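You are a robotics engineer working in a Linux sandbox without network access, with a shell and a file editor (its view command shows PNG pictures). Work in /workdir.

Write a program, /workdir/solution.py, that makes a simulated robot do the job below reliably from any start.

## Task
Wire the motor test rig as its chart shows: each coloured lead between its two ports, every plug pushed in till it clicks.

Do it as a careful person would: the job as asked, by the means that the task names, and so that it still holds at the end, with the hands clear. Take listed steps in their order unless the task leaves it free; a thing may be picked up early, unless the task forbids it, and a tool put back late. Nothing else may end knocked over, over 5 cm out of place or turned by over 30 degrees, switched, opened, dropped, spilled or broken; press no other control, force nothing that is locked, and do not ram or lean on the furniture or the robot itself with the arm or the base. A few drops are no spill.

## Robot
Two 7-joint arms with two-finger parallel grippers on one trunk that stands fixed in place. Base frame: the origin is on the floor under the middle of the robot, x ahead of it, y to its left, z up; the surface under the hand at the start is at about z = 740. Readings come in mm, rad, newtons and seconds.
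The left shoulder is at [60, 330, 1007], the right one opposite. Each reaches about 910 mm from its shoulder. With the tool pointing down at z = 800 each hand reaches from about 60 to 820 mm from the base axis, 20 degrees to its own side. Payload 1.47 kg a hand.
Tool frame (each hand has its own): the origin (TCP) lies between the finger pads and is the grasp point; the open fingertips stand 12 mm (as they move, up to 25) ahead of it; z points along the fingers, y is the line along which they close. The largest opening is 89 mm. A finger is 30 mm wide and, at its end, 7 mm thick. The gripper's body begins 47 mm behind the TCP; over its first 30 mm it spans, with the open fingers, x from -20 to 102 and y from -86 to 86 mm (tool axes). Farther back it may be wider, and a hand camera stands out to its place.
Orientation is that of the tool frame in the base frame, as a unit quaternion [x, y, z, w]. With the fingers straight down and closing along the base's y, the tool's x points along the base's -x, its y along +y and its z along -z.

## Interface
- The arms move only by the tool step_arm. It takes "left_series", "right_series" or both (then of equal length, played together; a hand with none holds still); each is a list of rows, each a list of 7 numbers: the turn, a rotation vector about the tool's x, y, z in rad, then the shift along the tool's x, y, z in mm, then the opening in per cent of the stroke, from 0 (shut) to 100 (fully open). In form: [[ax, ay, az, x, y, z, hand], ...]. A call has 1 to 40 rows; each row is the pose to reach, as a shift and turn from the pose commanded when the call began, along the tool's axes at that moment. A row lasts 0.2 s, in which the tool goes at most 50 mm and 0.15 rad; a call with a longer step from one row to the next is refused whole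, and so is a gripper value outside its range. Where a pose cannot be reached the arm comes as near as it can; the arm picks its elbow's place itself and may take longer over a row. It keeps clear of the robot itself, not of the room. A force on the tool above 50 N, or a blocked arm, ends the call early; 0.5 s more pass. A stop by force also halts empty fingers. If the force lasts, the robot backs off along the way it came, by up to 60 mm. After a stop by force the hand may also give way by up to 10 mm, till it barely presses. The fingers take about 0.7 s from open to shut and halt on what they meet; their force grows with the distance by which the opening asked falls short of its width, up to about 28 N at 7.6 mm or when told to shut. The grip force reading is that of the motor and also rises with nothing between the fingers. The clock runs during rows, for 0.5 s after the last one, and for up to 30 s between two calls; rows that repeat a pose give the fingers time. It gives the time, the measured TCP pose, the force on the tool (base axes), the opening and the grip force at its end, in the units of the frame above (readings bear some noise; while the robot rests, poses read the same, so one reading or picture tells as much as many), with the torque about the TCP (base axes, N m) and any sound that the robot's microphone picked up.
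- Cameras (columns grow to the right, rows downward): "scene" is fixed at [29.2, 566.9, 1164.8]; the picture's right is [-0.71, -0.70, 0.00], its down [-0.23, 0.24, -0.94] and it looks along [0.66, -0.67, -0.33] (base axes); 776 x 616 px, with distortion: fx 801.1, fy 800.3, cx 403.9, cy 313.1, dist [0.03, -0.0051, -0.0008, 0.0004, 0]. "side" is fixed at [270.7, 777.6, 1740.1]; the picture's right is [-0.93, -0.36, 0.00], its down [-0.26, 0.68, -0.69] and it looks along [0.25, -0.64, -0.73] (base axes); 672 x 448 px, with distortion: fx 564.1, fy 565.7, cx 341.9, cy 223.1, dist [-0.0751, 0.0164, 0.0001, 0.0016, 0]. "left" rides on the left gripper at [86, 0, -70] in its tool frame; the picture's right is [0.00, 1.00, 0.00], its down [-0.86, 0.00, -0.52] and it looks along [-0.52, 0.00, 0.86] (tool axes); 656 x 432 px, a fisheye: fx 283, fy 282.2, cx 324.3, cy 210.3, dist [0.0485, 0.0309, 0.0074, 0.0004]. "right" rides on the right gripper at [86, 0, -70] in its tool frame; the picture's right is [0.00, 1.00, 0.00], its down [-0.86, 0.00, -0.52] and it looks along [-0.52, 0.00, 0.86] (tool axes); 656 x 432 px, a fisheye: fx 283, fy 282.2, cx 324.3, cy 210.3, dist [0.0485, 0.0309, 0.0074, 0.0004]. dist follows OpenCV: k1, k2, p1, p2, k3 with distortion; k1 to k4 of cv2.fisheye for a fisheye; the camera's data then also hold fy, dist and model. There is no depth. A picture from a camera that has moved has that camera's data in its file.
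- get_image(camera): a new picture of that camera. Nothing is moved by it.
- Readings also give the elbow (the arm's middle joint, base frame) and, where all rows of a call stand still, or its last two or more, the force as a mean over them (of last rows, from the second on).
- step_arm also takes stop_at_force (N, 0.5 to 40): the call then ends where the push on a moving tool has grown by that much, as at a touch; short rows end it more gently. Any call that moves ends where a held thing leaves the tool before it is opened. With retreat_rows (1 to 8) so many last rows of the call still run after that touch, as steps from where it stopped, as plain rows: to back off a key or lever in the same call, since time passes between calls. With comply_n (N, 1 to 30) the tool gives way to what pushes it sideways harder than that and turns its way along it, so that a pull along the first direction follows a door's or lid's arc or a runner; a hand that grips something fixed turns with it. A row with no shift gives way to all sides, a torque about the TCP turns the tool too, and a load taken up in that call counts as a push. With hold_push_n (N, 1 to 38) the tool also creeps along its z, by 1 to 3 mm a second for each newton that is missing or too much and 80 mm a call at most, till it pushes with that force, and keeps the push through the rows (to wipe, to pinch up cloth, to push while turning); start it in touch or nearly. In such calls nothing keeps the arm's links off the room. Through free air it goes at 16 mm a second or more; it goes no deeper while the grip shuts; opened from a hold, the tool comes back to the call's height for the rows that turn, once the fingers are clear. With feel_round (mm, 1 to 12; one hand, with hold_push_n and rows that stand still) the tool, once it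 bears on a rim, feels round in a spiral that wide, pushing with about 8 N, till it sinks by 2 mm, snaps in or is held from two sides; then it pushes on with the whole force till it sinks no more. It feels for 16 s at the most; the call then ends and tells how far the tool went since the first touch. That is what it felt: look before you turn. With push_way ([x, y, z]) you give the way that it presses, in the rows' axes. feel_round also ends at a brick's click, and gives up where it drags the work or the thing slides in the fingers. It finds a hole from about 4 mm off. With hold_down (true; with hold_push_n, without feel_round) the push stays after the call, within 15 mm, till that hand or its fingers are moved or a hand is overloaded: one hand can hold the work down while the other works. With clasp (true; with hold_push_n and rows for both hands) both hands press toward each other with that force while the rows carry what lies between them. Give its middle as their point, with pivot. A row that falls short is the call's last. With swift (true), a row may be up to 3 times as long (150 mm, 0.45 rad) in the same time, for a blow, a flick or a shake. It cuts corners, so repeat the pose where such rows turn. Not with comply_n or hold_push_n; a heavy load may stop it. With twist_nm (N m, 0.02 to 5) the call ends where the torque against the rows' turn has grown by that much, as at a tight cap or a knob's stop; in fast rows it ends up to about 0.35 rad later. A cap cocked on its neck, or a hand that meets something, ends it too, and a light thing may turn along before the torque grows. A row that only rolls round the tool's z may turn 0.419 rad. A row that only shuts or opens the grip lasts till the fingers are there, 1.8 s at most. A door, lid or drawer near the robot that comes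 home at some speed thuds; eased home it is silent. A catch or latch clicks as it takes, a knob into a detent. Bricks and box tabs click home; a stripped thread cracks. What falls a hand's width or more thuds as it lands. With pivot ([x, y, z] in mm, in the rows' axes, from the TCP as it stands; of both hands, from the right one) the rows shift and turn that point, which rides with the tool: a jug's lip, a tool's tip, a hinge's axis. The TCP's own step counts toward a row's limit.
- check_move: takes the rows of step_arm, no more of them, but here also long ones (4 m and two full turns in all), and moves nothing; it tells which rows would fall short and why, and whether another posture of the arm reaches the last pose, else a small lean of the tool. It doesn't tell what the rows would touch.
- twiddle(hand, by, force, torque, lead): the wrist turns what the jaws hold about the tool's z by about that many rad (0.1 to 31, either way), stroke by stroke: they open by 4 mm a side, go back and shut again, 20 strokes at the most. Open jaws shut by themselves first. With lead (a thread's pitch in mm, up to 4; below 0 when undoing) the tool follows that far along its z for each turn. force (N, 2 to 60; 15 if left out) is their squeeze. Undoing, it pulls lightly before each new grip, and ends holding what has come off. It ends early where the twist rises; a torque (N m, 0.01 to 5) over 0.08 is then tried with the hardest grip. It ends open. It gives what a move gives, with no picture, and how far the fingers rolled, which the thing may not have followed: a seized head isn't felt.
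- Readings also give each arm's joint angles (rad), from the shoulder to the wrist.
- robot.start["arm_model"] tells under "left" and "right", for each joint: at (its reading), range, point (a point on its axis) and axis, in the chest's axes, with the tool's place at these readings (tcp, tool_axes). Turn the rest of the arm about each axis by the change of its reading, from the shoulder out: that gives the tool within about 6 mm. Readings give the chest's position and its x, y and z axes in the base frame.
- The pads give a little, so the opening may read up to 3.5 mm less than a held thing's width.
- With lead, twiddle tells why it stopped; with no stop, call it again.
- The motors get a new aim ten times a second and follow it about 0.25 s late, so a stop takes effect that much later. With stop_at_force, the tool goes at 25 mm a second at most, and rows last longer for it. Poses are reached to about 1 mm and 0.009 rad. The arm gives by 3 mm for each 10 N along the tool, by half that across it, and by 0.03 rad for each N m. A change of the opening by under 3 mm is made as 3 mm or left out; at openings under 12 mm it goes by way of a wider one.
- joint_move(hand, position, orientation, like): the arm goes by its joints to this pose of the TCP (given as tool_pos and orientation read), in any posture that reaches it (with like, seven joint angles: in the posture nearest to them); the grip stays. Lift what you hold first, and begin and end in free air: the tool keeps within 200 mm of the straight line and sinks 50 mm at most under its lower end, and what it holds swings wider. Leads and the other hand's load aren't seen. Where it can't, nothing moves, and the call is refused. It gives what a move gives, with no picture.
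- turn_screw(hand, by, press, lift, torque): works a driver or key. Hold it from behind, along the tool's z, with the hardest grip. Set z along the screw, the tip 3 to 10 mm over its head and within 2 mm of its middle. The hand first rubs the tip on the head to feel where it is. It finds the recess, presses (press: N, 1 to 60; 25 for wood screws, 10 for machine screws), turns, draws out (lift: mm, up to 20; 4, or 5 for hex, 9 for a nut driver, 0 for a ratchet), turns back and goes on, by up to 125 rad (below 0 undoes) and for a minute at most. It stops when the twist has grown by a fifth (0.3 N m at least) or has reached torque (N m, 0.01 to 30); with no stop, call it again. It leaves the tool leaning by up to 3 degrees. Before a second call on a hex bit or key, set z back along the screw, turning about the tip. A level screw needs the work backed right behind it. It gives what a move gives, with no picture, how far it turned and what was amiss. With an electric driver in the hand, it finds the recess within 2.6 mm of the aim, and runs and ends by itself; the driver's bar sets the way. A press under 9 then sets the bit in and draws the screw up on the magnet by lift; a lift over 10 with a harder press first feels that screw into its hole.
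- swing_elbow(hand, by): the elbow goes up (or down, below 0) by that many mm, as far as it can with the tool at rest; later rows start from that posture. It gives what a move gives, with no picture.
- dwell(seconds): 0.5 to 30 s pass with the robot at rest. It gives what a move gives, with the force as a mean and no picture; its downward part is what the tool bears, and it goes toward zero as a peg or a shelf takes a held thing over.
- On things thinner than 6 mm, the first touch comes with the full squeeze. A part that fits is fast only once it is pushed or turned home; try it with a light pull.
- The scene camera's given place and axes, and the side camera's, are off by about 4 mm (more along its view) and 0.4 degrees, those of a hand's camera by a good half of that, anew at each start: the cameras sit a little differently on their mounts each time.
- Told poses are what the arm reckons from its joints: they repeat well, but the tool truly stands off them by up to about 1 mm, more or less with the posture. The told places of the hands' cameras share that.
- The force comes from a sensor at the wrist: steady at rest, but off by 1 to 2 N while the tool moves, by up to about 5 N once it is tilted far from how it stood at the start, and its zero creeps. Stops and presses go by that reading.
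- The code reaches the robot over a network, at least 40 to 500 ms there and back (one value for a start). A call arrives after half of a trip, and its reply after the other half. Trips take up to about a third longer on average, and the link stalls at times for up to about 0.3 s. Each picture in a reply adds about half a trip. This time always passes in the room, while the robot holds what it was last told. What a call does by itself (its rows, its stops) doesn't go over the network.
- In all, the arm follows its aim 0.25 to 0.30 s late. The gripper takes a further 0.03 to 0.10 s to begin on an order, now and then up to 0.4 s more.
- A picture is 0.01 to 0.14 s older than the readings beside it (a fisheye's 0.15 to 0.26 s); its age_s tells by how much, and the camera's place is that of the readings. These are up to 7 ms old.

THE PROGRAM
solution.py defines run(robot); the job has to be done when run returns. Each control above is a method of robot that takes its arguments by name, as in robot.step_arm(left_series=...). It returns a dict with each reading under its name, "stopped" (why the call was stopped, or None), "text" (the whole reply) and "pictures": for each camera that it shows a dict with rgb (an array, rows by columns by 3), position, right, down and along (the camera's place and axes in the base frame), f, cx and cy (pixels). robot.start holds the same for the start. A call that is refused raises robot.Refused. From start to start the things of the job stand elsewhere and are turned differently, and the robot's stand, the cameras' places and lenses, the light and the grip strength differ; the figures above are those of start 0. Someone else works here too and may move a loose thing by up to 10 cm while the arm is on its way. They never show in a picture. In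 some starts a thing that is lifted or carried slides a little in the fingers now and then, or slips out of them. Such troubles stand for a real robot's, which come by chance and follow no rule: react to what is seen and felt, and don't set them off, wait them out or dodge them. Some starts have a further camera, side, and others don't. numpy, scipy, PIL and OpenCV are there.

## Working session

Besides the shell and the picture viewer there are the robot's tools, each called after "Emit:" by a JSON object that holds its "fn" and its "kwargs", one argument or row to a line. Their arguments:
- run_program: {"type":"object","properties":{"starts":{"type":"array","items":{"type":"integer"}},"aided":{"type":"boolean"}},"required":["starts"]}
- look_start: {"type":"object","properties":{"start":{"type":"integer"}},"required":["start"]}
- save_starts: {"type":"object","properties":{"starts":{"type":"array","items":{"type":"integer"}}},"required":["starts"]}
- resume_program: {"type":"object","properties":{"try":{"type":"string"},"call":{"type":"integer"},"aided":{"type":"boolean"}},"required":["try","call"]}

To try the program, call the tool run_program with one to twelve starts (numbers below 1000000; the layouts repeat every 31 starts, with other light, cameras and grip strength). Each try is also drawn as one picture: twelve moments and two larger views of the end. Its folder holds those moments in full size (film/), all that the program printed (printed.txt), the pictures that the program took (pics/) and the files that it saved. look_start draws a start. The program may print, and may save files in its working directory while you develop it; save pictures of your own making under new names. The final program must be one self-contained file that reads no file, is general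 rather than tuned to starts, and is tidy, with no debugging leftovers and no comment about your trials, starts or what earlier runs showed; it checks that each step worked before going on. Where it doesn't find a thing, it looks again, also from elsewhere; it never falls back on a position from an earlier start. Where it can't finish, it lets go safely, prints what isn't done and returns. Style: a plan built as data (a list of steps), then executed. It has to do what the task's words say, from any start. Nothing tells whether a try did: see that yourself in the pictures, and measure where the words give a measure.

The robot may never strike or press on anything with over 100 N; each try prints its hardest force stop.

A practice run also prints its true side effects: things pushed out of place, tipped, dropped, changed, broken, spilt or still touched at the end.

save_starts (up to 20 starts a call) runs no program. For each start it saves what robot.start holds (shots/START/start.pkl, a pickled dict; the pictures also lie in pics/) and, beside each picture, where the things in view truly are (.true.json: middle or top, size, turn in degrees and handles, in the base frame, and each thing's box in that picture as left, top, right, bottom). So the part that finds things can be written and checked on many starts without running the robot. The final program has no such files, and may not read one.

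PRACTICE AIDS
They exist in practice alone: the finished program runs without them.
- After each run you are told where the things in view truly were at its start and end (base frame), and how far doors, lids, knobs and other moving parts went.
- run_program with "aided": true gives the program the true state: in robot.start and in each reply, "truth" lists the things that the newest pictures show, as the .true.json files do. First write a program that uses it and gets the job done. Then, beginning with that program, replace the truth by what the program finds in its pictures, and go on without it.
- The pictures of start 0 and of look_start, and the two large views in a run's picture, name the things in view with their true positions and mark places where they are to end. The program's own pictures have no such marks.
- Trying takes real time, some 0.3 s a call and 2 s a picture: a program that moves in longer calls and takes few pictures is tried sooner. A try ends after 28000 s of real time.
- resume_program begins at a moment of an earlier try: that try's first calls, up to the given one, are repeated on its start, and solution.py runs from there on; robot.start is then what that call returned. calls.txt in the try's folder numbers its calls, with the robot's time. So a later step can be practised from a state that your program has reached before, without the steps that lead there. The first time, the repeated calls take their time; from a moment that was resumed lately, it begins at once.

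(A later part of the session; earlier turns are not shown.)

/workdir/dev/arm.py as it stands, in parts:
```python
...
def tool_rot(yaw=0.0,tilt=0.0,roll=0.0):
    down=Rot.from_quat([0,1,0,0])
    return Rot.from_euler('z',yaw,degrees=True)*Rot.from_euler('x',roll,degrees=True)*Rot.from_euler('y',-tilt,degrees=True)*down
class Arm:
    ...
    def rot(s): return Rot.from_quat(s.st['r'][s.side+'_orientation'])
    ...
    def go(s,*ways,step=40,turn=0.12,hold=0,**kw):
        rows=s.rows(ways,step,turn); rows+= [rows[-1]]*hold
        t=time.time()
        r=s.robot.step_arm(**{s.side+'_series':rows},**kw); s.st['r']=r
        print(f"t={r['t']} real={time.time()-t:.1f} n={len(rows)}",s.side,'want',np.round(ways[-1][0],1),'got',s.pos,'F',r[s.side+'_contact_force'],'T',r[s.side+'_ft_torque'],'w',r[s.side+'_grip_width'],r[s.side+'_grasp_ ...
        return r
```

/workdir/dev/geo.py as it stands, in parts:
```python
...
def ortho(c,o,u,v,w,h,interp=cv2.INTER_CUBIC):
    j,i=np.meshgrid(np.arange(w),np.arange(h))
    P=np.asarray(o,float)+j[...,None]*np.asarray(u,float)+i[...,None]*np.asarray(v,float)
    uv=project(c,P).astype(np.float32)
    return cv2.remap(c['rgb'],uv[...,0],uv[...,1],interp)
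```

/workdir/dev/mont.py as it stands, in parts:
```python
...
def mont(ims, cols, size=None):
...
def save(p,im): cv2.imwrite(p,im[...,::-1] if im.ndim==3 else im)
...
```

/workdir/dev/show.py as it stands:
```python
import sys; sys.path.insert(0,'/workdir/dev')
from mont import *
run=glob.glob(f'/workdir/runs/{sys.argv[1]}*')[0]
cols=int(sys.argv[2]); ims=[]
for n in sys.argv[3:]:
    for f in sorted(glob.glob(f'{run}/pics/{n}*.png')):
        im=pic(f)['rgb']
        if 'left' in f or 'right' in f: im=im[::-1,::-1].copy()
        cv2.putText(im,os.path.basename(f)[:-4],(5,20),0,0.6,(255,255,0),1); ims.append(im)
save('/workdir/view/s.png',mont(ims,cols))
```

View /workdir/view/o1.png

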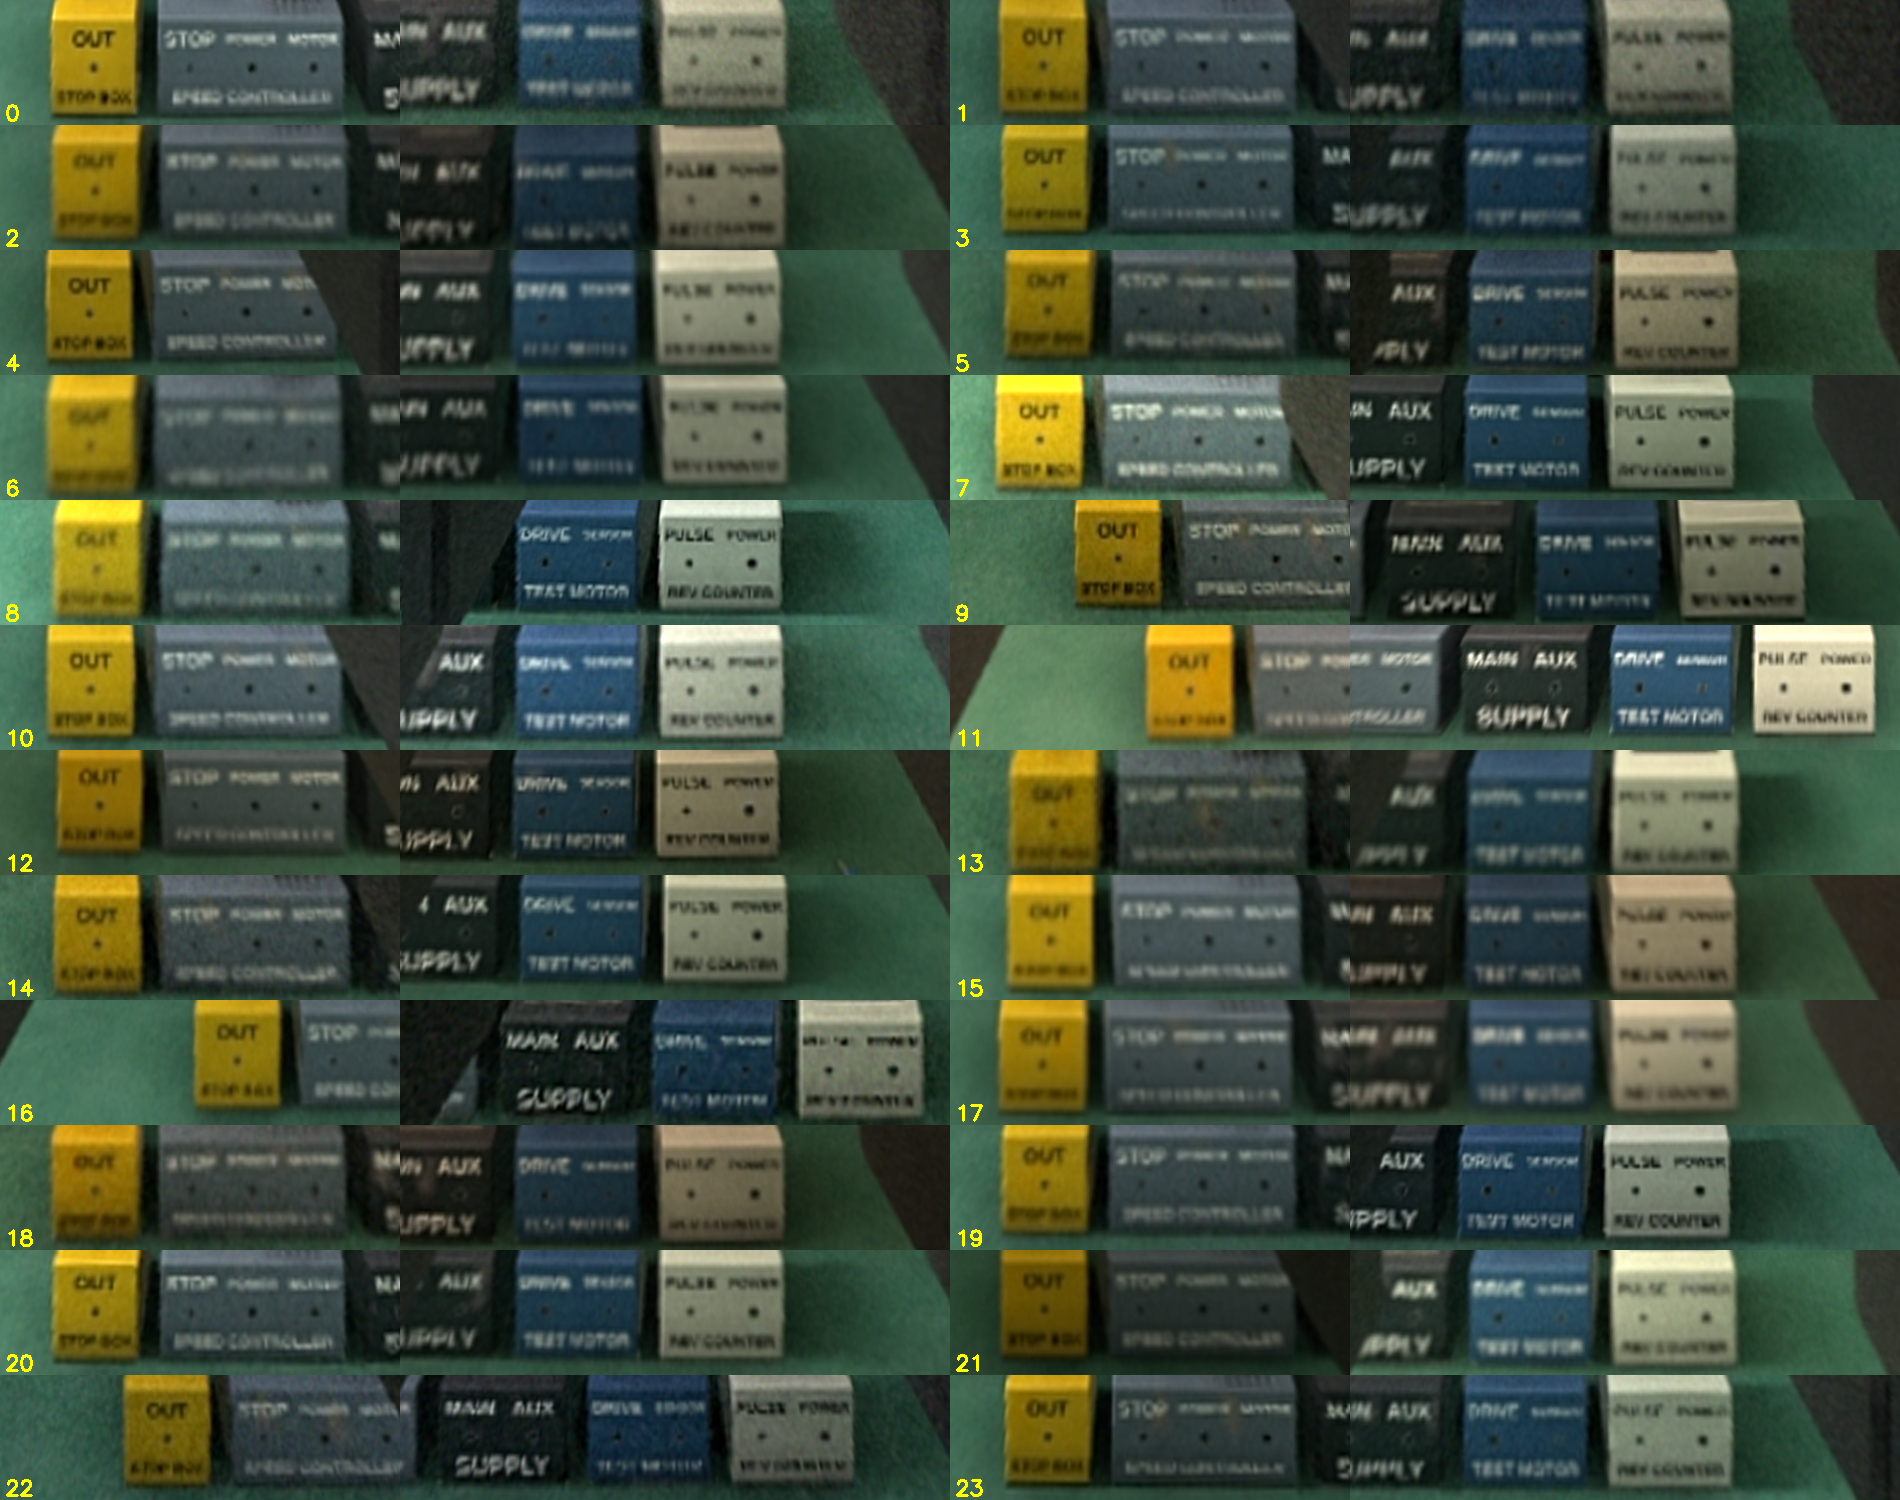

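View /workdir/view/o2.png

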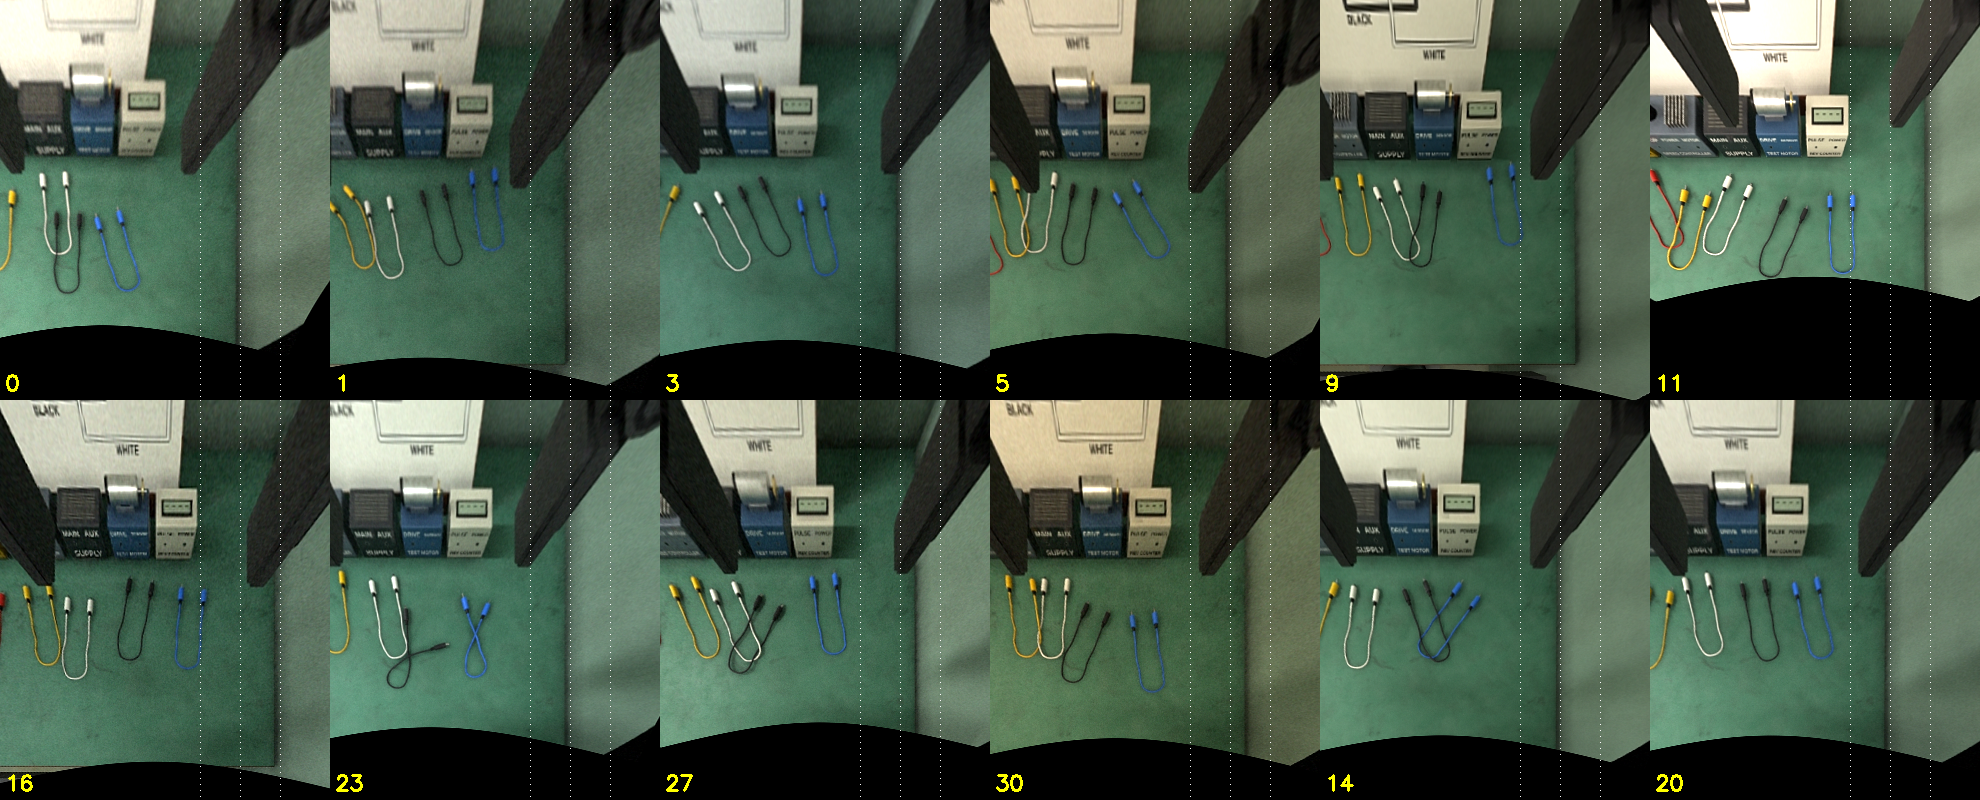

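```bash
cd /workdir; cat > dev/a5.py <<'E'
import sys; sys.path.insert(0,'/workdir/dev')
from geo import *; from mont import *
run='/workdir/runs/003_start0/pics/'
c=pic(run+'021_left')
a=ortho(c,[560,190,746],[.1,0,0],[0,-.1,0],800,300); b=ortho(c,[560,140,746],[.1,0,0],[0,-.1,0],800,300)
for i in (a,b):
    for x in range(0,800,50): i[:15 if x%100 else 30,x]=255
save('/workdir/view/s.png',mont([a,b],1))
E
python3 dev/a5.py
cat > solution.py <<'E'
import sys,os,time; sys.path.insert(0,'/workdir/dev')
from arm import *
def run(robot):
    st={'r':robot.start}
    L=Arm(robot,'left',st); R=Arm(robot,'right',st)
    img=lambda *cs:[robot.get_image(camera=c) for c in cs]
    # fingertip height against opening, on the bare table
    for w,t in ((34,0),(13,0),(13,10)):
        L.go(([600,290,790],tool_rot(0,t),w),hold=3)
        L.go(([600,290,750],tool_rot(0,t),w),step=2,stop_at_force=2)
    L.go(([600,290,800],tool_rot(0,10),34),([599,124,800],tool_rot(-5,10),34))
    img('left')
    L.go(([599,124.5,768.5],tool_rot(-5,10),34),step=10,hold=1)
    img('left')
    L.go((L.pos,L.rot,0),hold=3)
    img('left')
    L.go(([599,124.5,800],None),([650,204,797.5],tool_rot(0,10)),step=15,hold=2)
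    img('left','scene')
    R.go(([560,-100,900],tool_rot(0,20)),([650,60,800],tool_rot(60,25)))
    img('right')
    L.go(([665,204,797.5],tool_rot(0,10)),step=15,hold=2)
    img('left','right')
    r=L.go(([690,204,797.5],tool_rot(0,10)),step=1,stop_at_force=3)
    print(r['text'])
    img('left','right')
    r=L.go((L.pos,L.rot),hold=20,hold_push_n=25,feel_round=4,push_way=list(map(float,L.rot.inv().apply([1,0,0]))))
    print(r['text'])
    img('left','right','scene')
    L.go((L.pos,L.rot,30),hold=2)
    L.go((L.pos+[-10,0,60],L.rot,30),hold=2)
    img('left','right','scene')
E
```

```text
(no output)
```

View /workdir/view/s.png

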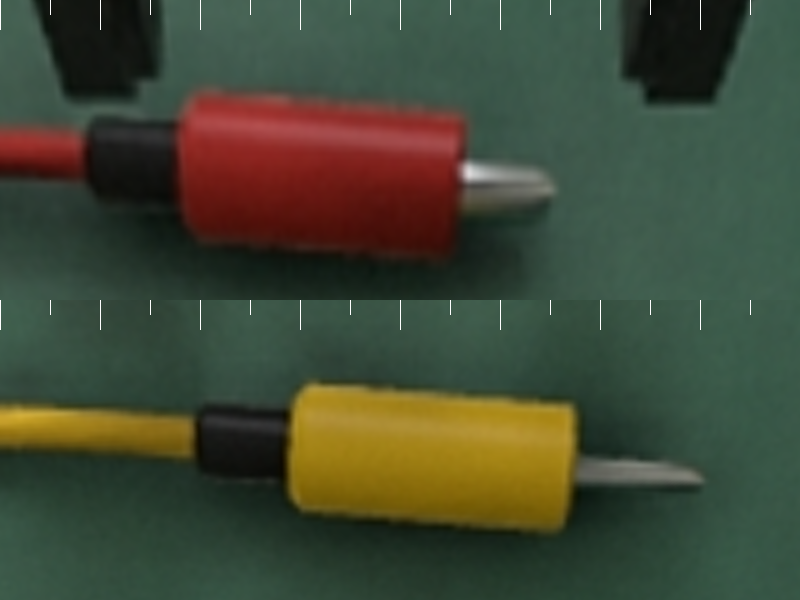

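Emit:
{"fn": "run_program", "kwargs": {
  "starts": [0],
  "aided": true
}}

```text
start 0: the program ran to its end; ended at 58 s after 32 calls; force stops 0; side effects: none; picture: runs/004_start0/film.png
truly, at the start (base frame, mm): yellow lead middle [496.0, 105.0, 743.0]; yellow plug middle [606.0, 124.0, 746.0], turned -95.0 degrees; yellow plug middle [601.0, 68.0, 746.0], turned -95.0 degrees; red lead middle [489.0, 210.0, 743.0]; red plug middle [597.0, 229.0, 746.0], turned -95.0 degrees; red plug middle [592.0, 173.0, 746.0], turned -95.0 degrees; black lead middle [440.0, -67.0, 744.0]; black plug middle [547.0, -41.0, 746.0], turned -90.0 degrees; black plug middle [545.0, -97.0, 746.0], turned -91.0 degrees; blue lead middle [444.0, -202.0, 743.0]; blue plug middle [539.0, -143.0, 746.0], turned -73.0 degrees; blue plug middle [555.0, -196.0, 746.0], turned -73.0 degrees; white lead middle [537.0, -42.0, 743.0]; white plug middle [641.0, -7.0, 746.0], turned -86.0 degrees; white plug middle [645.0, -63.0, 746.0], turned -86.0 degrees; saddle middle [512.0, 415.0, 769.0], turned -90.0 degrees
truly, at the end (base frame, mm): yellow lead middle [558.0, 180.0, 754.0]; yellow plug middle [692.0, 205.0, 778.0], turned -90.0 degrees; yellow plug middle [603.0, 65.0, 746.0], turned -131.0 degrees; red lead middle [489.0, 210.0, 743.0]; red plug middle [597.0, 229.0, 746.0], turned -95.0 degrees; red plug middle [592.0, 173.0, 746.0], turned -95.0 degrees; black lead middle [440.0, -67.0, 744.0]; black plug middle [547.0, -41.0, 746.0], turned -90.0 degrees; black plug middle [545.0, -97.0, 746.0], turned -91.0 degrees; blue lead middle [444.0, -202.0, 743.0]; blue plug middle [539.0, -143.0, 746.0], turned -73.0 degrees; blue plug middle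 [555.0, -196.0, 746.0], turned -73.0 degrees; white lead middle [537.0, -42.0, 743.0]; white plug middle [641.0, -7.0, 746.0], turned -86.0 degrees; white plug middle [645.0, -63.0, 746.0], turned -86.0 degrees; saddle middle [512.0, 415.0, 769.0], turned -90.0 degrees
es: [[1.0, 0.0, 0.0001], [0.0, 1.0, 0.0], [-0.0001, 0.0, 1.0]]
stopped in row 12 (left hand): the force on the tool changed by as much as was asked; the commanded pose now lies on the row's line, as far along as the tool got
t=50.1 real=11.3 n=21 left want [672.4 204.9 797.6] got [689.5 205.8 800.7] F [-3.5, -0.4, 1.7] T [0.01, 0.01, 0.0] w 12.3 28.1 stopped in row 21 (left hand): it sank and bears again, or is held from two sides; the commanded pose is now the measured one [] {'left_mean force': [-10.46, 0.29, 1.83], 'right_mean force': [-2.73, -0.42, -0.04], "left joints allow a turn about the tool's z of": [0.524, -6.283], 'the left tool went since the first touch': [16.6, 1.1, 3.8], 'heard': 'snap', 'stopped in row 21 (left hand)': 'it sank and bears again, or is held from two sides; the commanded pose is now the measured one'}
t: 50.1
left_tool_pos: [689.5, 205.8, 800.7]
left_orientation: [-0.001, 1.0, -0.001, 0.022]
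left_contact_force: [-3.5, -0.4, 1.7]
left_mean force: [-10.46, 0.29, 1.83]
left_ft_torque: [0.01, 0.01, 0.0]
left_grip_width: 12.3
left_grasp_force: 28.1
left_joint angles: [-0.012, 0.754, 0.276, 1.482, -0.248, 0.895, -2.801]
left_elbow: [298.1, 318.9, 1186.0]
right_tool_pos: [651.6, 57.4, 800.5]
right_orientation: [-0.483, 0.849, 0.105, 0.188]
right_contact_force: [-2.7, -0.6, 0.5]
right_mean force: [-2.73, -0.42, -0.04]
right_ft_torque: [0.0, -0.04, -0.08]
right_grip_width: 88.8
right_grasp_force: 0.1
right_joint angles: [-0.284, 1.354, 1.295, 1.456, -1.363, 0.897, -3.047]
right_elbow: [352.1, -363.0, 1055.9]
left joints allow a turn about the tool's z of: [0.524, -6.283]
the left tool went since the first touch: [16.6, 1.1, 3.8]
chest position: [-0.1, -0.0, 1007.1]
chest axes: [[1.0, -0.0001, 0.0001], [0.0001, 1.0, 0.0], [-0.0001, 0.0, 1.0]]
heard: snap
stopped in row 21 (left hand): it sank and bears again, or is held from two sides; the commanded pose is now the measured one
t=53.8 real=1.8 n=3 left want [689.5 205.8 800.7] got [689.6 205.9 800.8] F [-0.3, 0.1, 0.2] T [0.02, -0.01, 0.01] w 27.2 0.1 None [] {'left_mean force': [-0.88, -0.13, 0.34], 'right_mean force': [-2.79, -0.8, 0.17], "left joints allow a turn about the tool's z of": [0.524, -6.283]}
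t=55.6 real=1.1 n=4 left want [679.6 205.9 860.8] got [680.2 205.5 860.6] F [-0.1, 0.0, 0.0] T [0.01, -0.01, 0.0] w 27.2 0.1 None [] {'left_mean force': [-0.39, -0.01, 0.41], 'right_mean force': [-2.68, -0.86, 0.37], "left joints allow a turn about the tool's z of": [0.349, -6.283]}
```

```bash
cd /workdir; grep '^t=' runs/004_start0/printed.txt | cut -c1-200; python3 dev/show.py 004 3 0{1,2,3,4}; sed -i "s/,list(r.get('pictures',{})),{k:v for k,v in r.items() if k not in s.robot.start})/,{k:v for k,v in r.items() if k not in s.robot.start and 'allow' not in k and 'stopped' not in k and not ('mean' in k and s.side not in k)})/; s/r\['stopped'\],{/str(r['stopped'])[:70],{/" dev/arm.py
```

```text
t=3.2 real=1.7 n=12 left want [600 290 790] got [599.7 289.7 789.8] F [0.1, -0.1, -0.1] T [0.01, 0.01, 0.0] w 30.0 0.0 None [] {'left_mean force': [0.39, 0.15, -0.32], 'right_mean force': [0.05, -0.05
t=7.0 real=2.0 n=20 left want [600 290 750] got [599.7 289.5 765.2] F [-0.6, -0.1, 0.9] T [-0.01, -0.01, 0.0] w 30.0 0.2 stopped in row 15 (left hand): the force on the tool changed by as much as was 
t=8.8 real=1.2 n=4 left want [600 290 790] got [600.2 290.5 789.8] F [0.0, 0.0, -0.1] T [0.0, 0.01, 0.0] w 12.0 0.1 None [] {'left_mean force': [-0.13, -0.08, 0.11], 'right_mean force': [-0.03, -0.04,
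t=12.5 real=2.0 n=20 left want [600 290 750] got [600.3 290.3 765.5] F [-0.2, 0.0, 0.6] T [0.0, 0.0, 0.01] w 12.0 0.0 stopped in row 14 (left hand): the force on the tool changed by as much as was ask
t=14.5 real=1.4 n=5 left want [600 290 790] got [599.7 289.2 789.7] F [0.0, -0.2, 0.1] T [0.03, 0.0, 0.01] w 12.0 0.0 None [] {'left_mean force': [0.01, -0.07, 0.19], 'right_mean force': [-0.04, -0.05
t=18.1 real=2.0 n=20 left want [600 290 750] got [600.2 289.6 767.5] F [0.2, -0.3, 0.4] T [0.03, 0.03, 0.01] w 12.0 0.1 stopped in row 13 (left hand): the force on the tool changed by as much as was a
t=21.1 real=1.9 n=6 left want [599 124 800] got [599.2 125.8 800.5] F [-0.1, -0.3, 0.2] T [0.03, -0.01, 0.02] w 30.0 0.1 None [] {"left joints allow a turn about the tool's z of": [0.873, -6.283]}
t=24.4 real=1.6 n=5 left want [599.  124.5 768.5] got [598.9 122.6 768.3] F [0.2, 0.1, 0.2] T [0.0, 0.03, 0.01] w 30.0 0.2 None [] {"left joints allow a turn about the tool's z of": [0.873, -6.283]}
t=26.9 real=2.0 n=4 left want [598.9 122.6 768.3] got [598.9 122.7 768.2] F [0.1, 0.0, 0.1] T [0.01, 0.02, 0.01] w 12.3 27.9 None [] {'left_mean force': [0.18, -0.01, 0.11], 'right_mean force': [-0.1,
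t=30.9 real=6.1 n=12 left want [650.  204.  797.5] got [650.  204.6 797.2] F [-0.1, -0.3, 0.1] T [0.03, 0.0, 0.02] w 12.3 27.3 None [] {'left_mean force': [-0.01, -0.14, -0.02], 'right_mean force': [-
t=36.0 real=5.2 n=14 right want [650  60 800] got [651.6  56.7 799.8] F [-5.0, -2.0, -0.3] T [-0.06, 0.04, -0.28] w 88.8 0.1 None [] {"right joints allow a turn about the tool's z of": [6.283, 0.0]}
t=38.1 real=2.7 n=3 left want [665.  204.  797.5] got [664.  204.9 797.5] F [0.0, -0.1, -0.2] T [0.01, 0.01, 0.0] w 12.3 27.9 None [] {'left_mean force': [0.09, -0.07, -0.03], 'right_mean force': [-2.
t=42.7 real=5.6 n=27 left want [690.  204.  797.5] got [672.4 204.9 797.6] F [-0.7, -0.1, 0.0] T [-0.01, 0.0, -0.01] w 12.3 28.0 stopped in row 12 (left hand): the force on the tool changed by as much
t=50.1 real=11.3 n=21 left want [672.4 204.9 797.6] got [689.5 205.8 800.7] F [-3.5, -0.4, 1.7] T [0.01, 0.01, 0.0] w 12.3 28.1 stopped in row 21 (left hand): it sank and bears again, or is held from 
t=53.8 real=1.8 n=3 left want [689.5 205.8 800.7] got [689.6 205.9 800.8] F [-0.3, 0.1, 0.2] T [0.02, -0.01, 0.01] w 27.2 0.1 None [] {'left_mean force': [-0.88, -0.13, 0.34], 'right_mean force': [-2.
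t=55.6 real=1.1 n=4 left want [679.6 205.9 860.8] got [680.2 205.5 860.6] F [-0.1, 0.0, 0.0] T [0.01, -0.01, 0.0] w 27.2 0.1 None [] {'left_mean force': [-0.39, -0.01, 0.41], 'right_mean force': [-2.6
```

View /workdir/view/s.png

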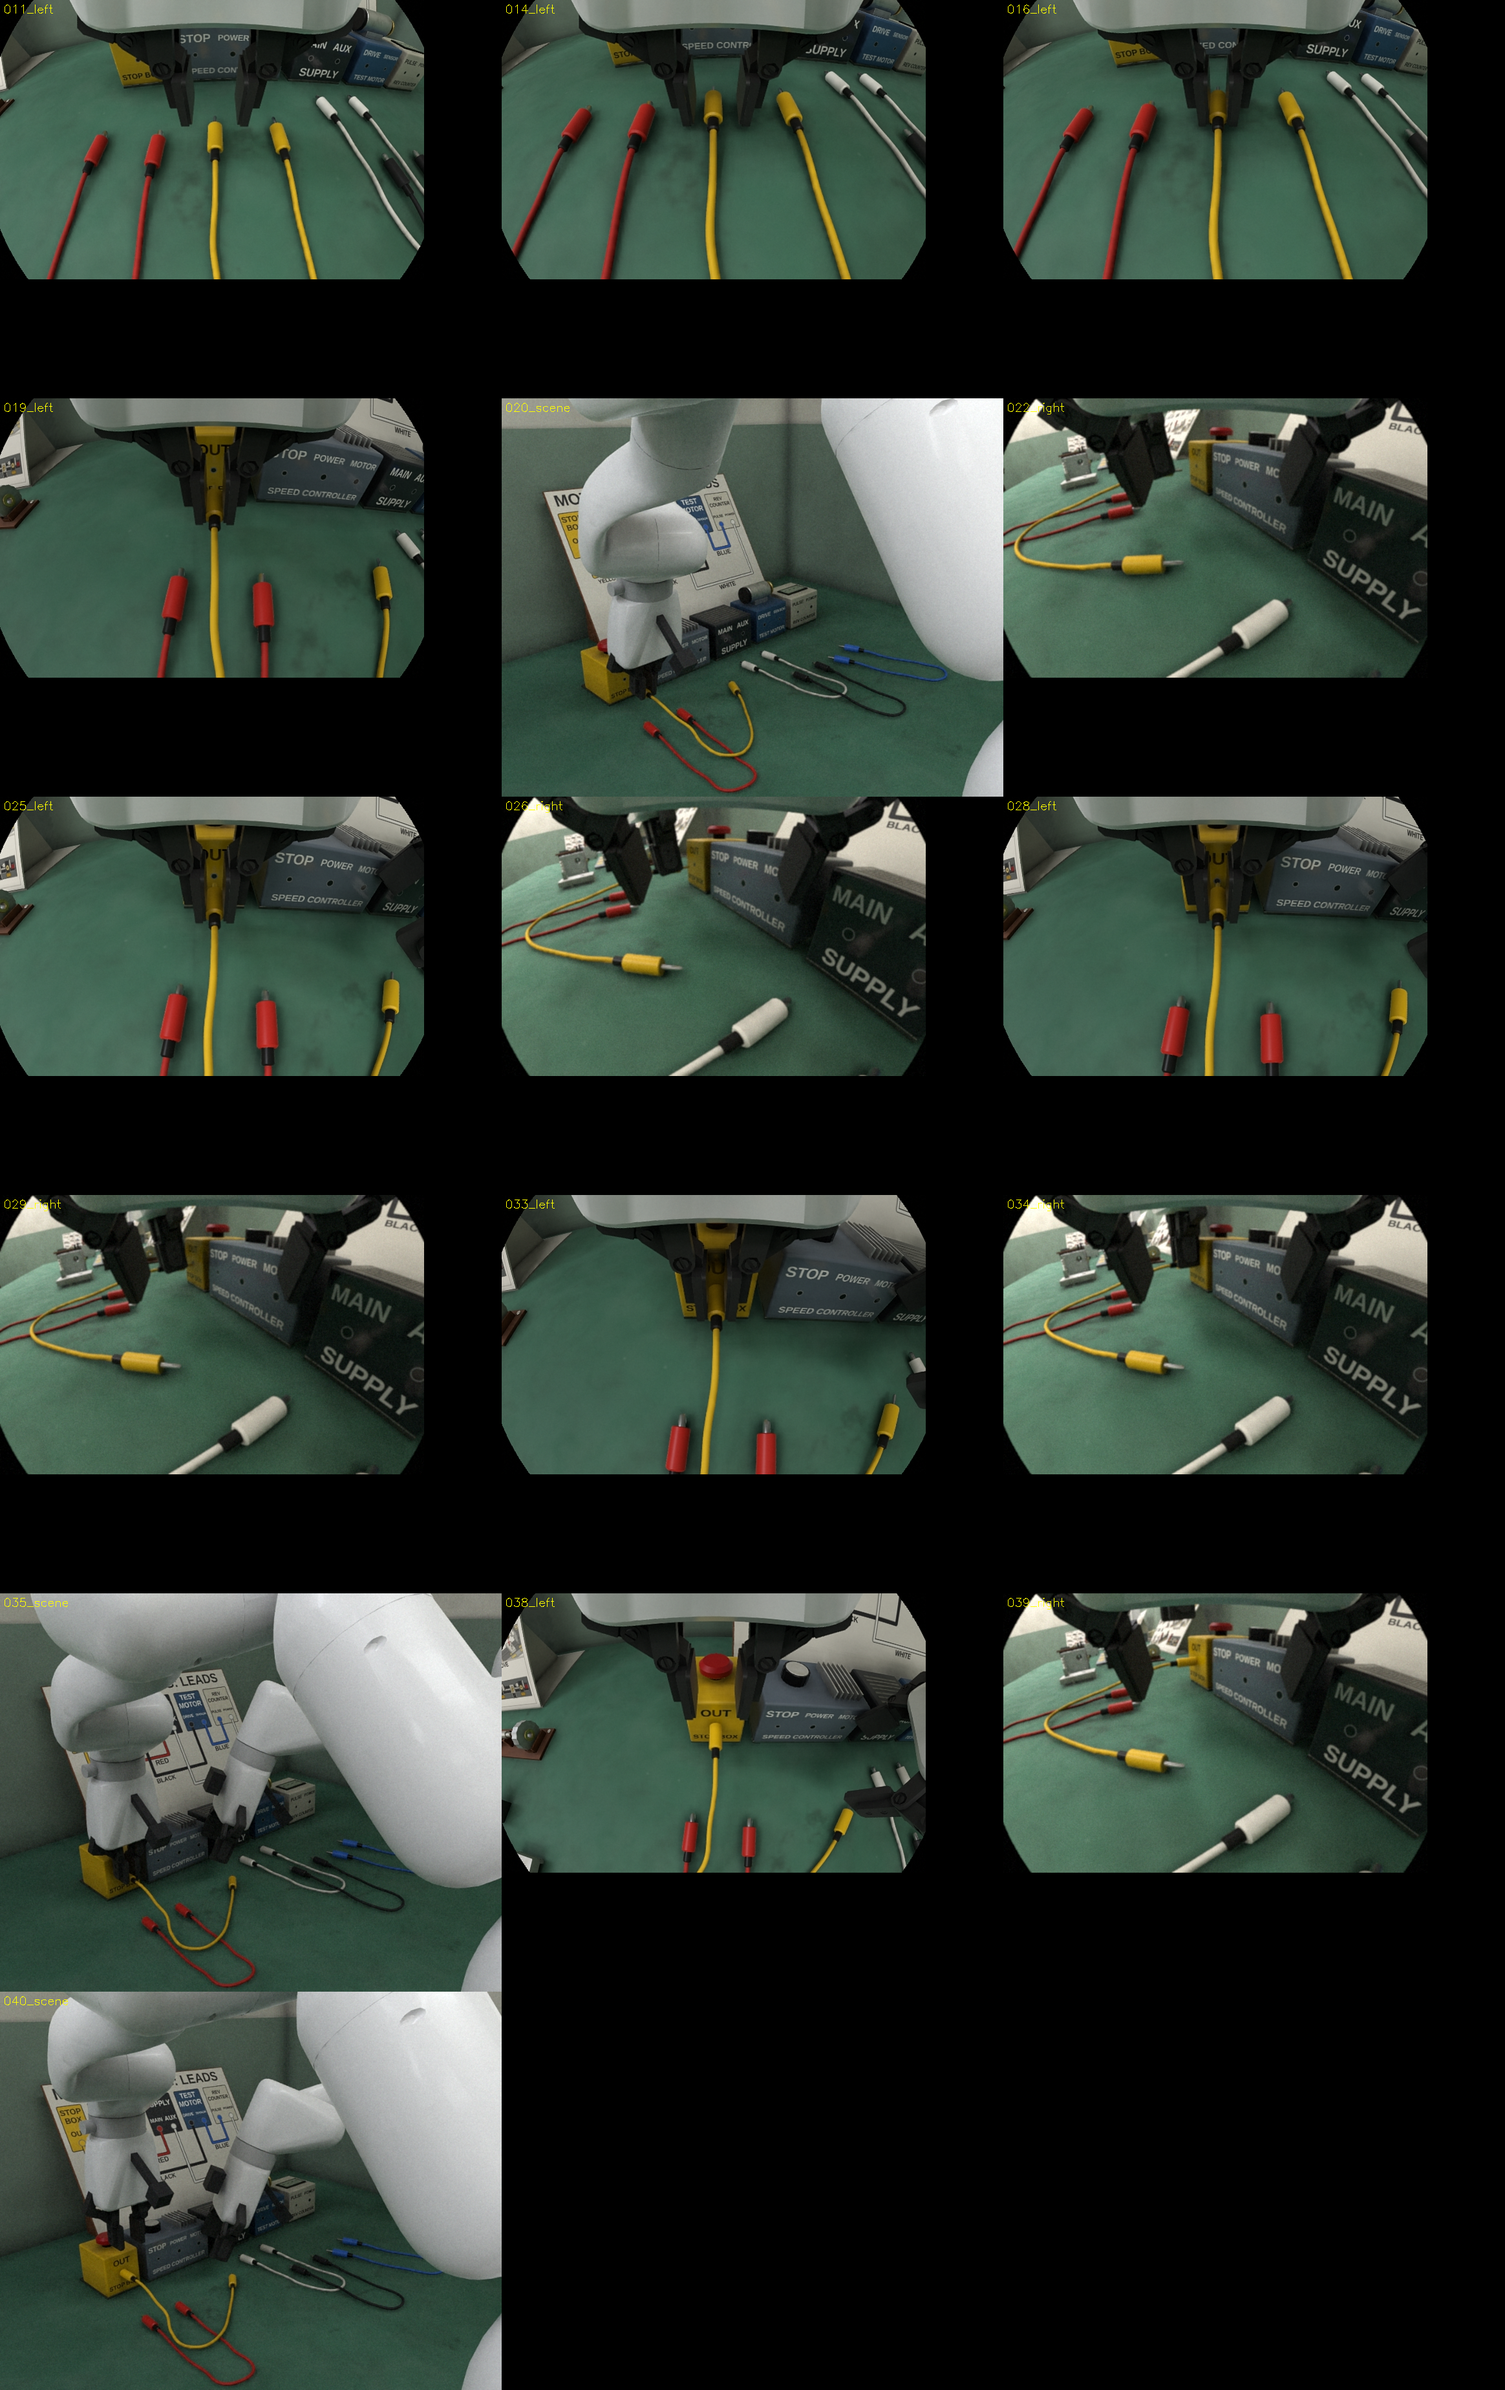

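```bash
cd /workdir; cat > dev/kin.py <<'E'
import numpy as np
from scipy.spatial.transform import Rotation as Rot
from scipy.optimize import least_squares
def fk(m,q,chest=(0,0,1007)):
    R=np.eye(3); t=np.zeros(3); pts=[];axs=[]
    for a,p,q0,qi in zip(m['axis'],m['point'],m['at'],q):
        a=np.array(a);p=np.array(p)
        pts.append(R@p+t+chest); axs.append(R@a)
        Q=Rot.from_rotvec(a/np.linalg.norm(a)*(qi-q0)).as_matrix()
        t=t+R@(p-Q@p); R=R@Q
    return R@np.array(m['tcp'])+t+chest, R@np.array(m['tool_axes']).T, np.array(pts), np.array(axs)
def swivel(pts):
    s,e,w=pts[0],pts[3],pts[4]; u=(w-s)/np.linalg.norm(w-s)
    up=np.array([0,0,1.])-u*u[2]; up/=np.linalg.norm(up); left=np.cross(up,u)
    return np.degrees(np.arctan2((e-s)@left,(e-s)@up))
def ik(m,pos,rot,sw,q0):
    def f(q):
        p,R,pts,_=fk(m,q)
        return np.r_[p-pos,200*(rot.inv()*Rot.from_matrix(R)).as_rotvec(),swivel(pts)-sw,0.01*(q-q0)]
    r=least_squares(f,np.array(q0,float)); return r.x,np.linalg.norm(r.fun[:7])
E
cat > solution.py <<'E'
import sys,os,time; sys.path.insert(0,'/workdir/dev')
from arm import *; from kin import *
def run(robot):
    st={'r':robot.start}
    L=Arm(robot,'left',st); R=Arm(robot,'right',st)
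    def rep(A):
        q=st['r'][A.side+'_joint angles']; m=robot.start['arm_model'][A.side]
        p,_,pts,ax=fk(m,q)
        print('  Q',A.side,A.pos,np.round(A.rot.as_euler('ZYX',degrees=True)),q,'elb',st['r'][A.side+'_elbow'],'sw %.1f'%swivel(pts),'ax4',np.round(ax[3],2),[v for k,v in st['r'].items() if 'allow' in k], st['r']['stopped'])
    tour=[([560,150,880],0),([600,320,820],0),([500,320,820],0),([400,320,950],0),([400,200,1000],0),([450,100,820],0),([450,100,820],-35),([650,0,860],0),([660,200,860],0),([550,200,820],-45),([550,200,820],0),([550,200,820],90),([550,200,820],0)]
    rep(L);rep(R)
    for p,y in tour: L.go((p,tool_rot(y,10))); rep(L)
    m=robot.start['arm_model']['left']
    q,e=ik(m,np.array([550,200,900.]),tool_rot(0,10),-15,st['r']['left_joint angles']); print('Q ik',q,e)
    st['r']=robot.joint_move(hand='left',position=[550,200,900],orientation=list(map(float,tool_rot(0,10).as_quat())),like=list(map(float,q))); rep(L)
    for p,y in tour: L.go((p,tool_rot(y,10))); rep(L)
E
```

```text
(no output)
```

Emit:
{"fn": "run_program", "kwargs": {
  "starts": [0]
}}

```text
start 0: the program ran to its end; ended at 65 s after 27 calls; force stops 0; side effects: none; picture: runs/005_start0/film.png
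truly, at the start (base frame, mm): yellow lead middle [496.0, 105.0, 743.0]; yellow plug middle [606.0, 124.0, 746.0], turned -95.0 degrees; yellow plug middle [601.0, 68.0, 746.0], turned -95.0 degrees; red lead middle [489.0, 210.0, 743.0]; red plug middle [597.0, 229.0, 746.0], turned -95.0 degrees; red plug middle [592.0, 173.0, 746.0], turned -95.0 degrees; black lead middle [440.0, -67.0, 744.0]; black plug middle [547.0, -41.0, 746.0], turned -90.0 degrees; black plug middle [545.0, -97.0, 746.0], turned -91.0 degrees; blue lead middle [444.0, -202.0, 743.0]; blue plug middle [539.0, -143.0, 746.0], turned -73.0 degrees; blue plug middle [555.0, -196.0, 746.0], turned -73.0 degrees; white lead middle [537.0, -42.0, 743.0]; white plug middle [641.0, -7.0, 746.0], turned -86.0 degrees; white plug middle [645.0, -63.0, 746.0], turned -86.0 degrees; saddle middle [512.0, 415.0, 769.0], turned -90.0 degrees
truly, at the end (base frame, mm): yellow lead middle [496.0, 105.0, 743.0]; yellow plug middle [606.0, 124.0, 746.0], turned -95.0 degrees; yellow plug middle [601.0, 68.0, 746.0], turned -95.0 degrees; red lead middle [489.0, 210.0, 743.0]; red plug middle [597.0, 229.0, 746.0], turned -95.0 degrees; red plug middle [592.0, 173.0, 746.0], turned -95.0 degrees; black lead middle [440.0, -67.0, 744.0]; black plug middle [547.0, -41.0, 746.0], turned -90.0 degrees; black plug middle [545.0, -97.0, 746.0], turned -91.0 degrees; blue lead middle [444.0, -202.0, 743.0]; blue plug middle [539.0, -143.0, 746.0], turned -73.0 degrees; blue plug middle [555.0, -196.0, 746.0], turned -73.0 degrees; white lead middle [537.0, -42.0, 743.0]; white plug middle [641.0, -7.0, 746.0], turned -86.0 degrees; white plug middle [645.0, -63.0, 746.0], turned -86.0 degrees; saddle middle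 [512.0, 415.0, 769.0], turned -90.0 degrees
, 266.8, 1292.0] sw -4.3 ax4 [0.54 0.84 0.08] [[0.524, -6.283]] None
t=49.5 real=1.4 n=6 left want [450 100 820] got [448.7  97.9 820.7] F [0.1, 0.0, 0.2] T [0.0, 0.02, 0.0] w 88.8 0.0 None {'left hand out of reach, approached as far as the arm can': 'row 6 (row 6: joint 3, 7 at its end (1 is at the shoulder); short by 2.0 mm and 0.122 rad)'}
  Q left [448.7  97.9 820.7] [152.  10. 179.] [-2.505, -0.099, 3.049, 2.459, -0.04, 0.41, -3.054] elb [127.9, 286.0, 1292.9] sw -0.5 ax4 [0.52 0.86 0.01] [[0.0, -6.283]] None
t=51.8 real=1.2 n=6 left want [650   0 860] got [649.7  -0.9 858.9] F [0.3, 0.0, -0.2] T [0.01, 0.05, 0.0] w 88.8 0.1 None {}
  Q left [649.7  -0.9 858.9] [180.  10. 180.] [-2.358, -0.737, 2.794, 1.384, 0.183, 0.913, -2.71] elb [237.9, 178.0, 1191.2] sw -13.3 ax4 [0.49 0.84 0.23] [[0.349, -6.109]] None
t=54.0 real=1.1 n=6 left want [660 200 860] got [659.2 198.9 859.8] F [-0.2, -0.6, 0.0] T [0.08, -0.02, 0.02] w 88.8 0.0 None {}
  Q left [659.2 198.9 859.8] [-180.   10. -180.] [-2.58, -0.508, 2.752, 1.766, 0.227, 0.74, -3.065] elb [226.9, 248.0, 1238.9] sw -10.8 ax4 [0.21 0.96 0.18] [[0.0, -6.283]] None
t=55.5 real=1.0 n=7 left want [550 200 820] got [635.9 198.1 851.9] F [0.1, -0.3, 0.3] T [0.05, 0.04, 0.02] w 88.8 0.1 None {'left hand out of reach, approached as far as the arm can': 'row 2 (row 2: joint 3, 7 at its end (1 is at the shoulder); short by 8.0 mm and 0.07 rad)'}
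  Q left [635.9 198.1 851.9] [171.  11. 179.] [-2.833, -0.415, 3.058, 1.894, 0.01, 0.653, -3.065] elb [220.1, 284.0, 1254.1] sw -1.9 ax4 [0.23 0.97 0.03] [[0.0, -6.283]] None
t=57.1 real=0.9 n=3 left want [550 200 820] got [549.6 200.4 819.9] F [0.2, -0.2, 0.1] T [0.03, 0.04, 0.02] w 88.8 0.0 None {}
  Q left [549.6 200.4 819.9] [180.  10. 180.] [-2.477, -0.269, 2.751, 2.25, 0.11, 0.475, -2.939] elb [170.0, 268.9, 1276.9] sw -5.8 ax4 [0.28 0.95 0.1 ] [[0.175, -6.283]] None
t=60.8 real=2.2 n=14 left want [550 200 820] got [550.3 199.1 819.7] F [-0.1, 0.1, 0.2] T [-0.02, 0.0, -0.01] w 88.8 0.1 None {}
  Q left [550.3 199.1 819.7] [-90.  10. 180.] [-2.149, -0.468, 2.421, 2.018, 0.18, 0.829, -1.381] elb [180.1, 209.1, 1251.1] sw -17.4 ax4 [0.31 0.9  0.3 ] [[1.92, -5.061]] None
t=64.5 real=2.3 n=14 left want [550 200 820] got [549.6 200.8 819.6] F [0.1, -0.2, 0.2] T [0.02, 0.02, 0.0] w 88.8 0.1 None {}
  Q left [549.6 200.8 819.6] [-180.   10.  180.] [-2.463, -0.271, 2.737, 2.25, 0.115, 0.478, -2.944] elb [170.0, 267.9, 1275.9] sw -6.1 ax4 [0.28 0.95 0.11] [[0.175, -6.283]] None
```

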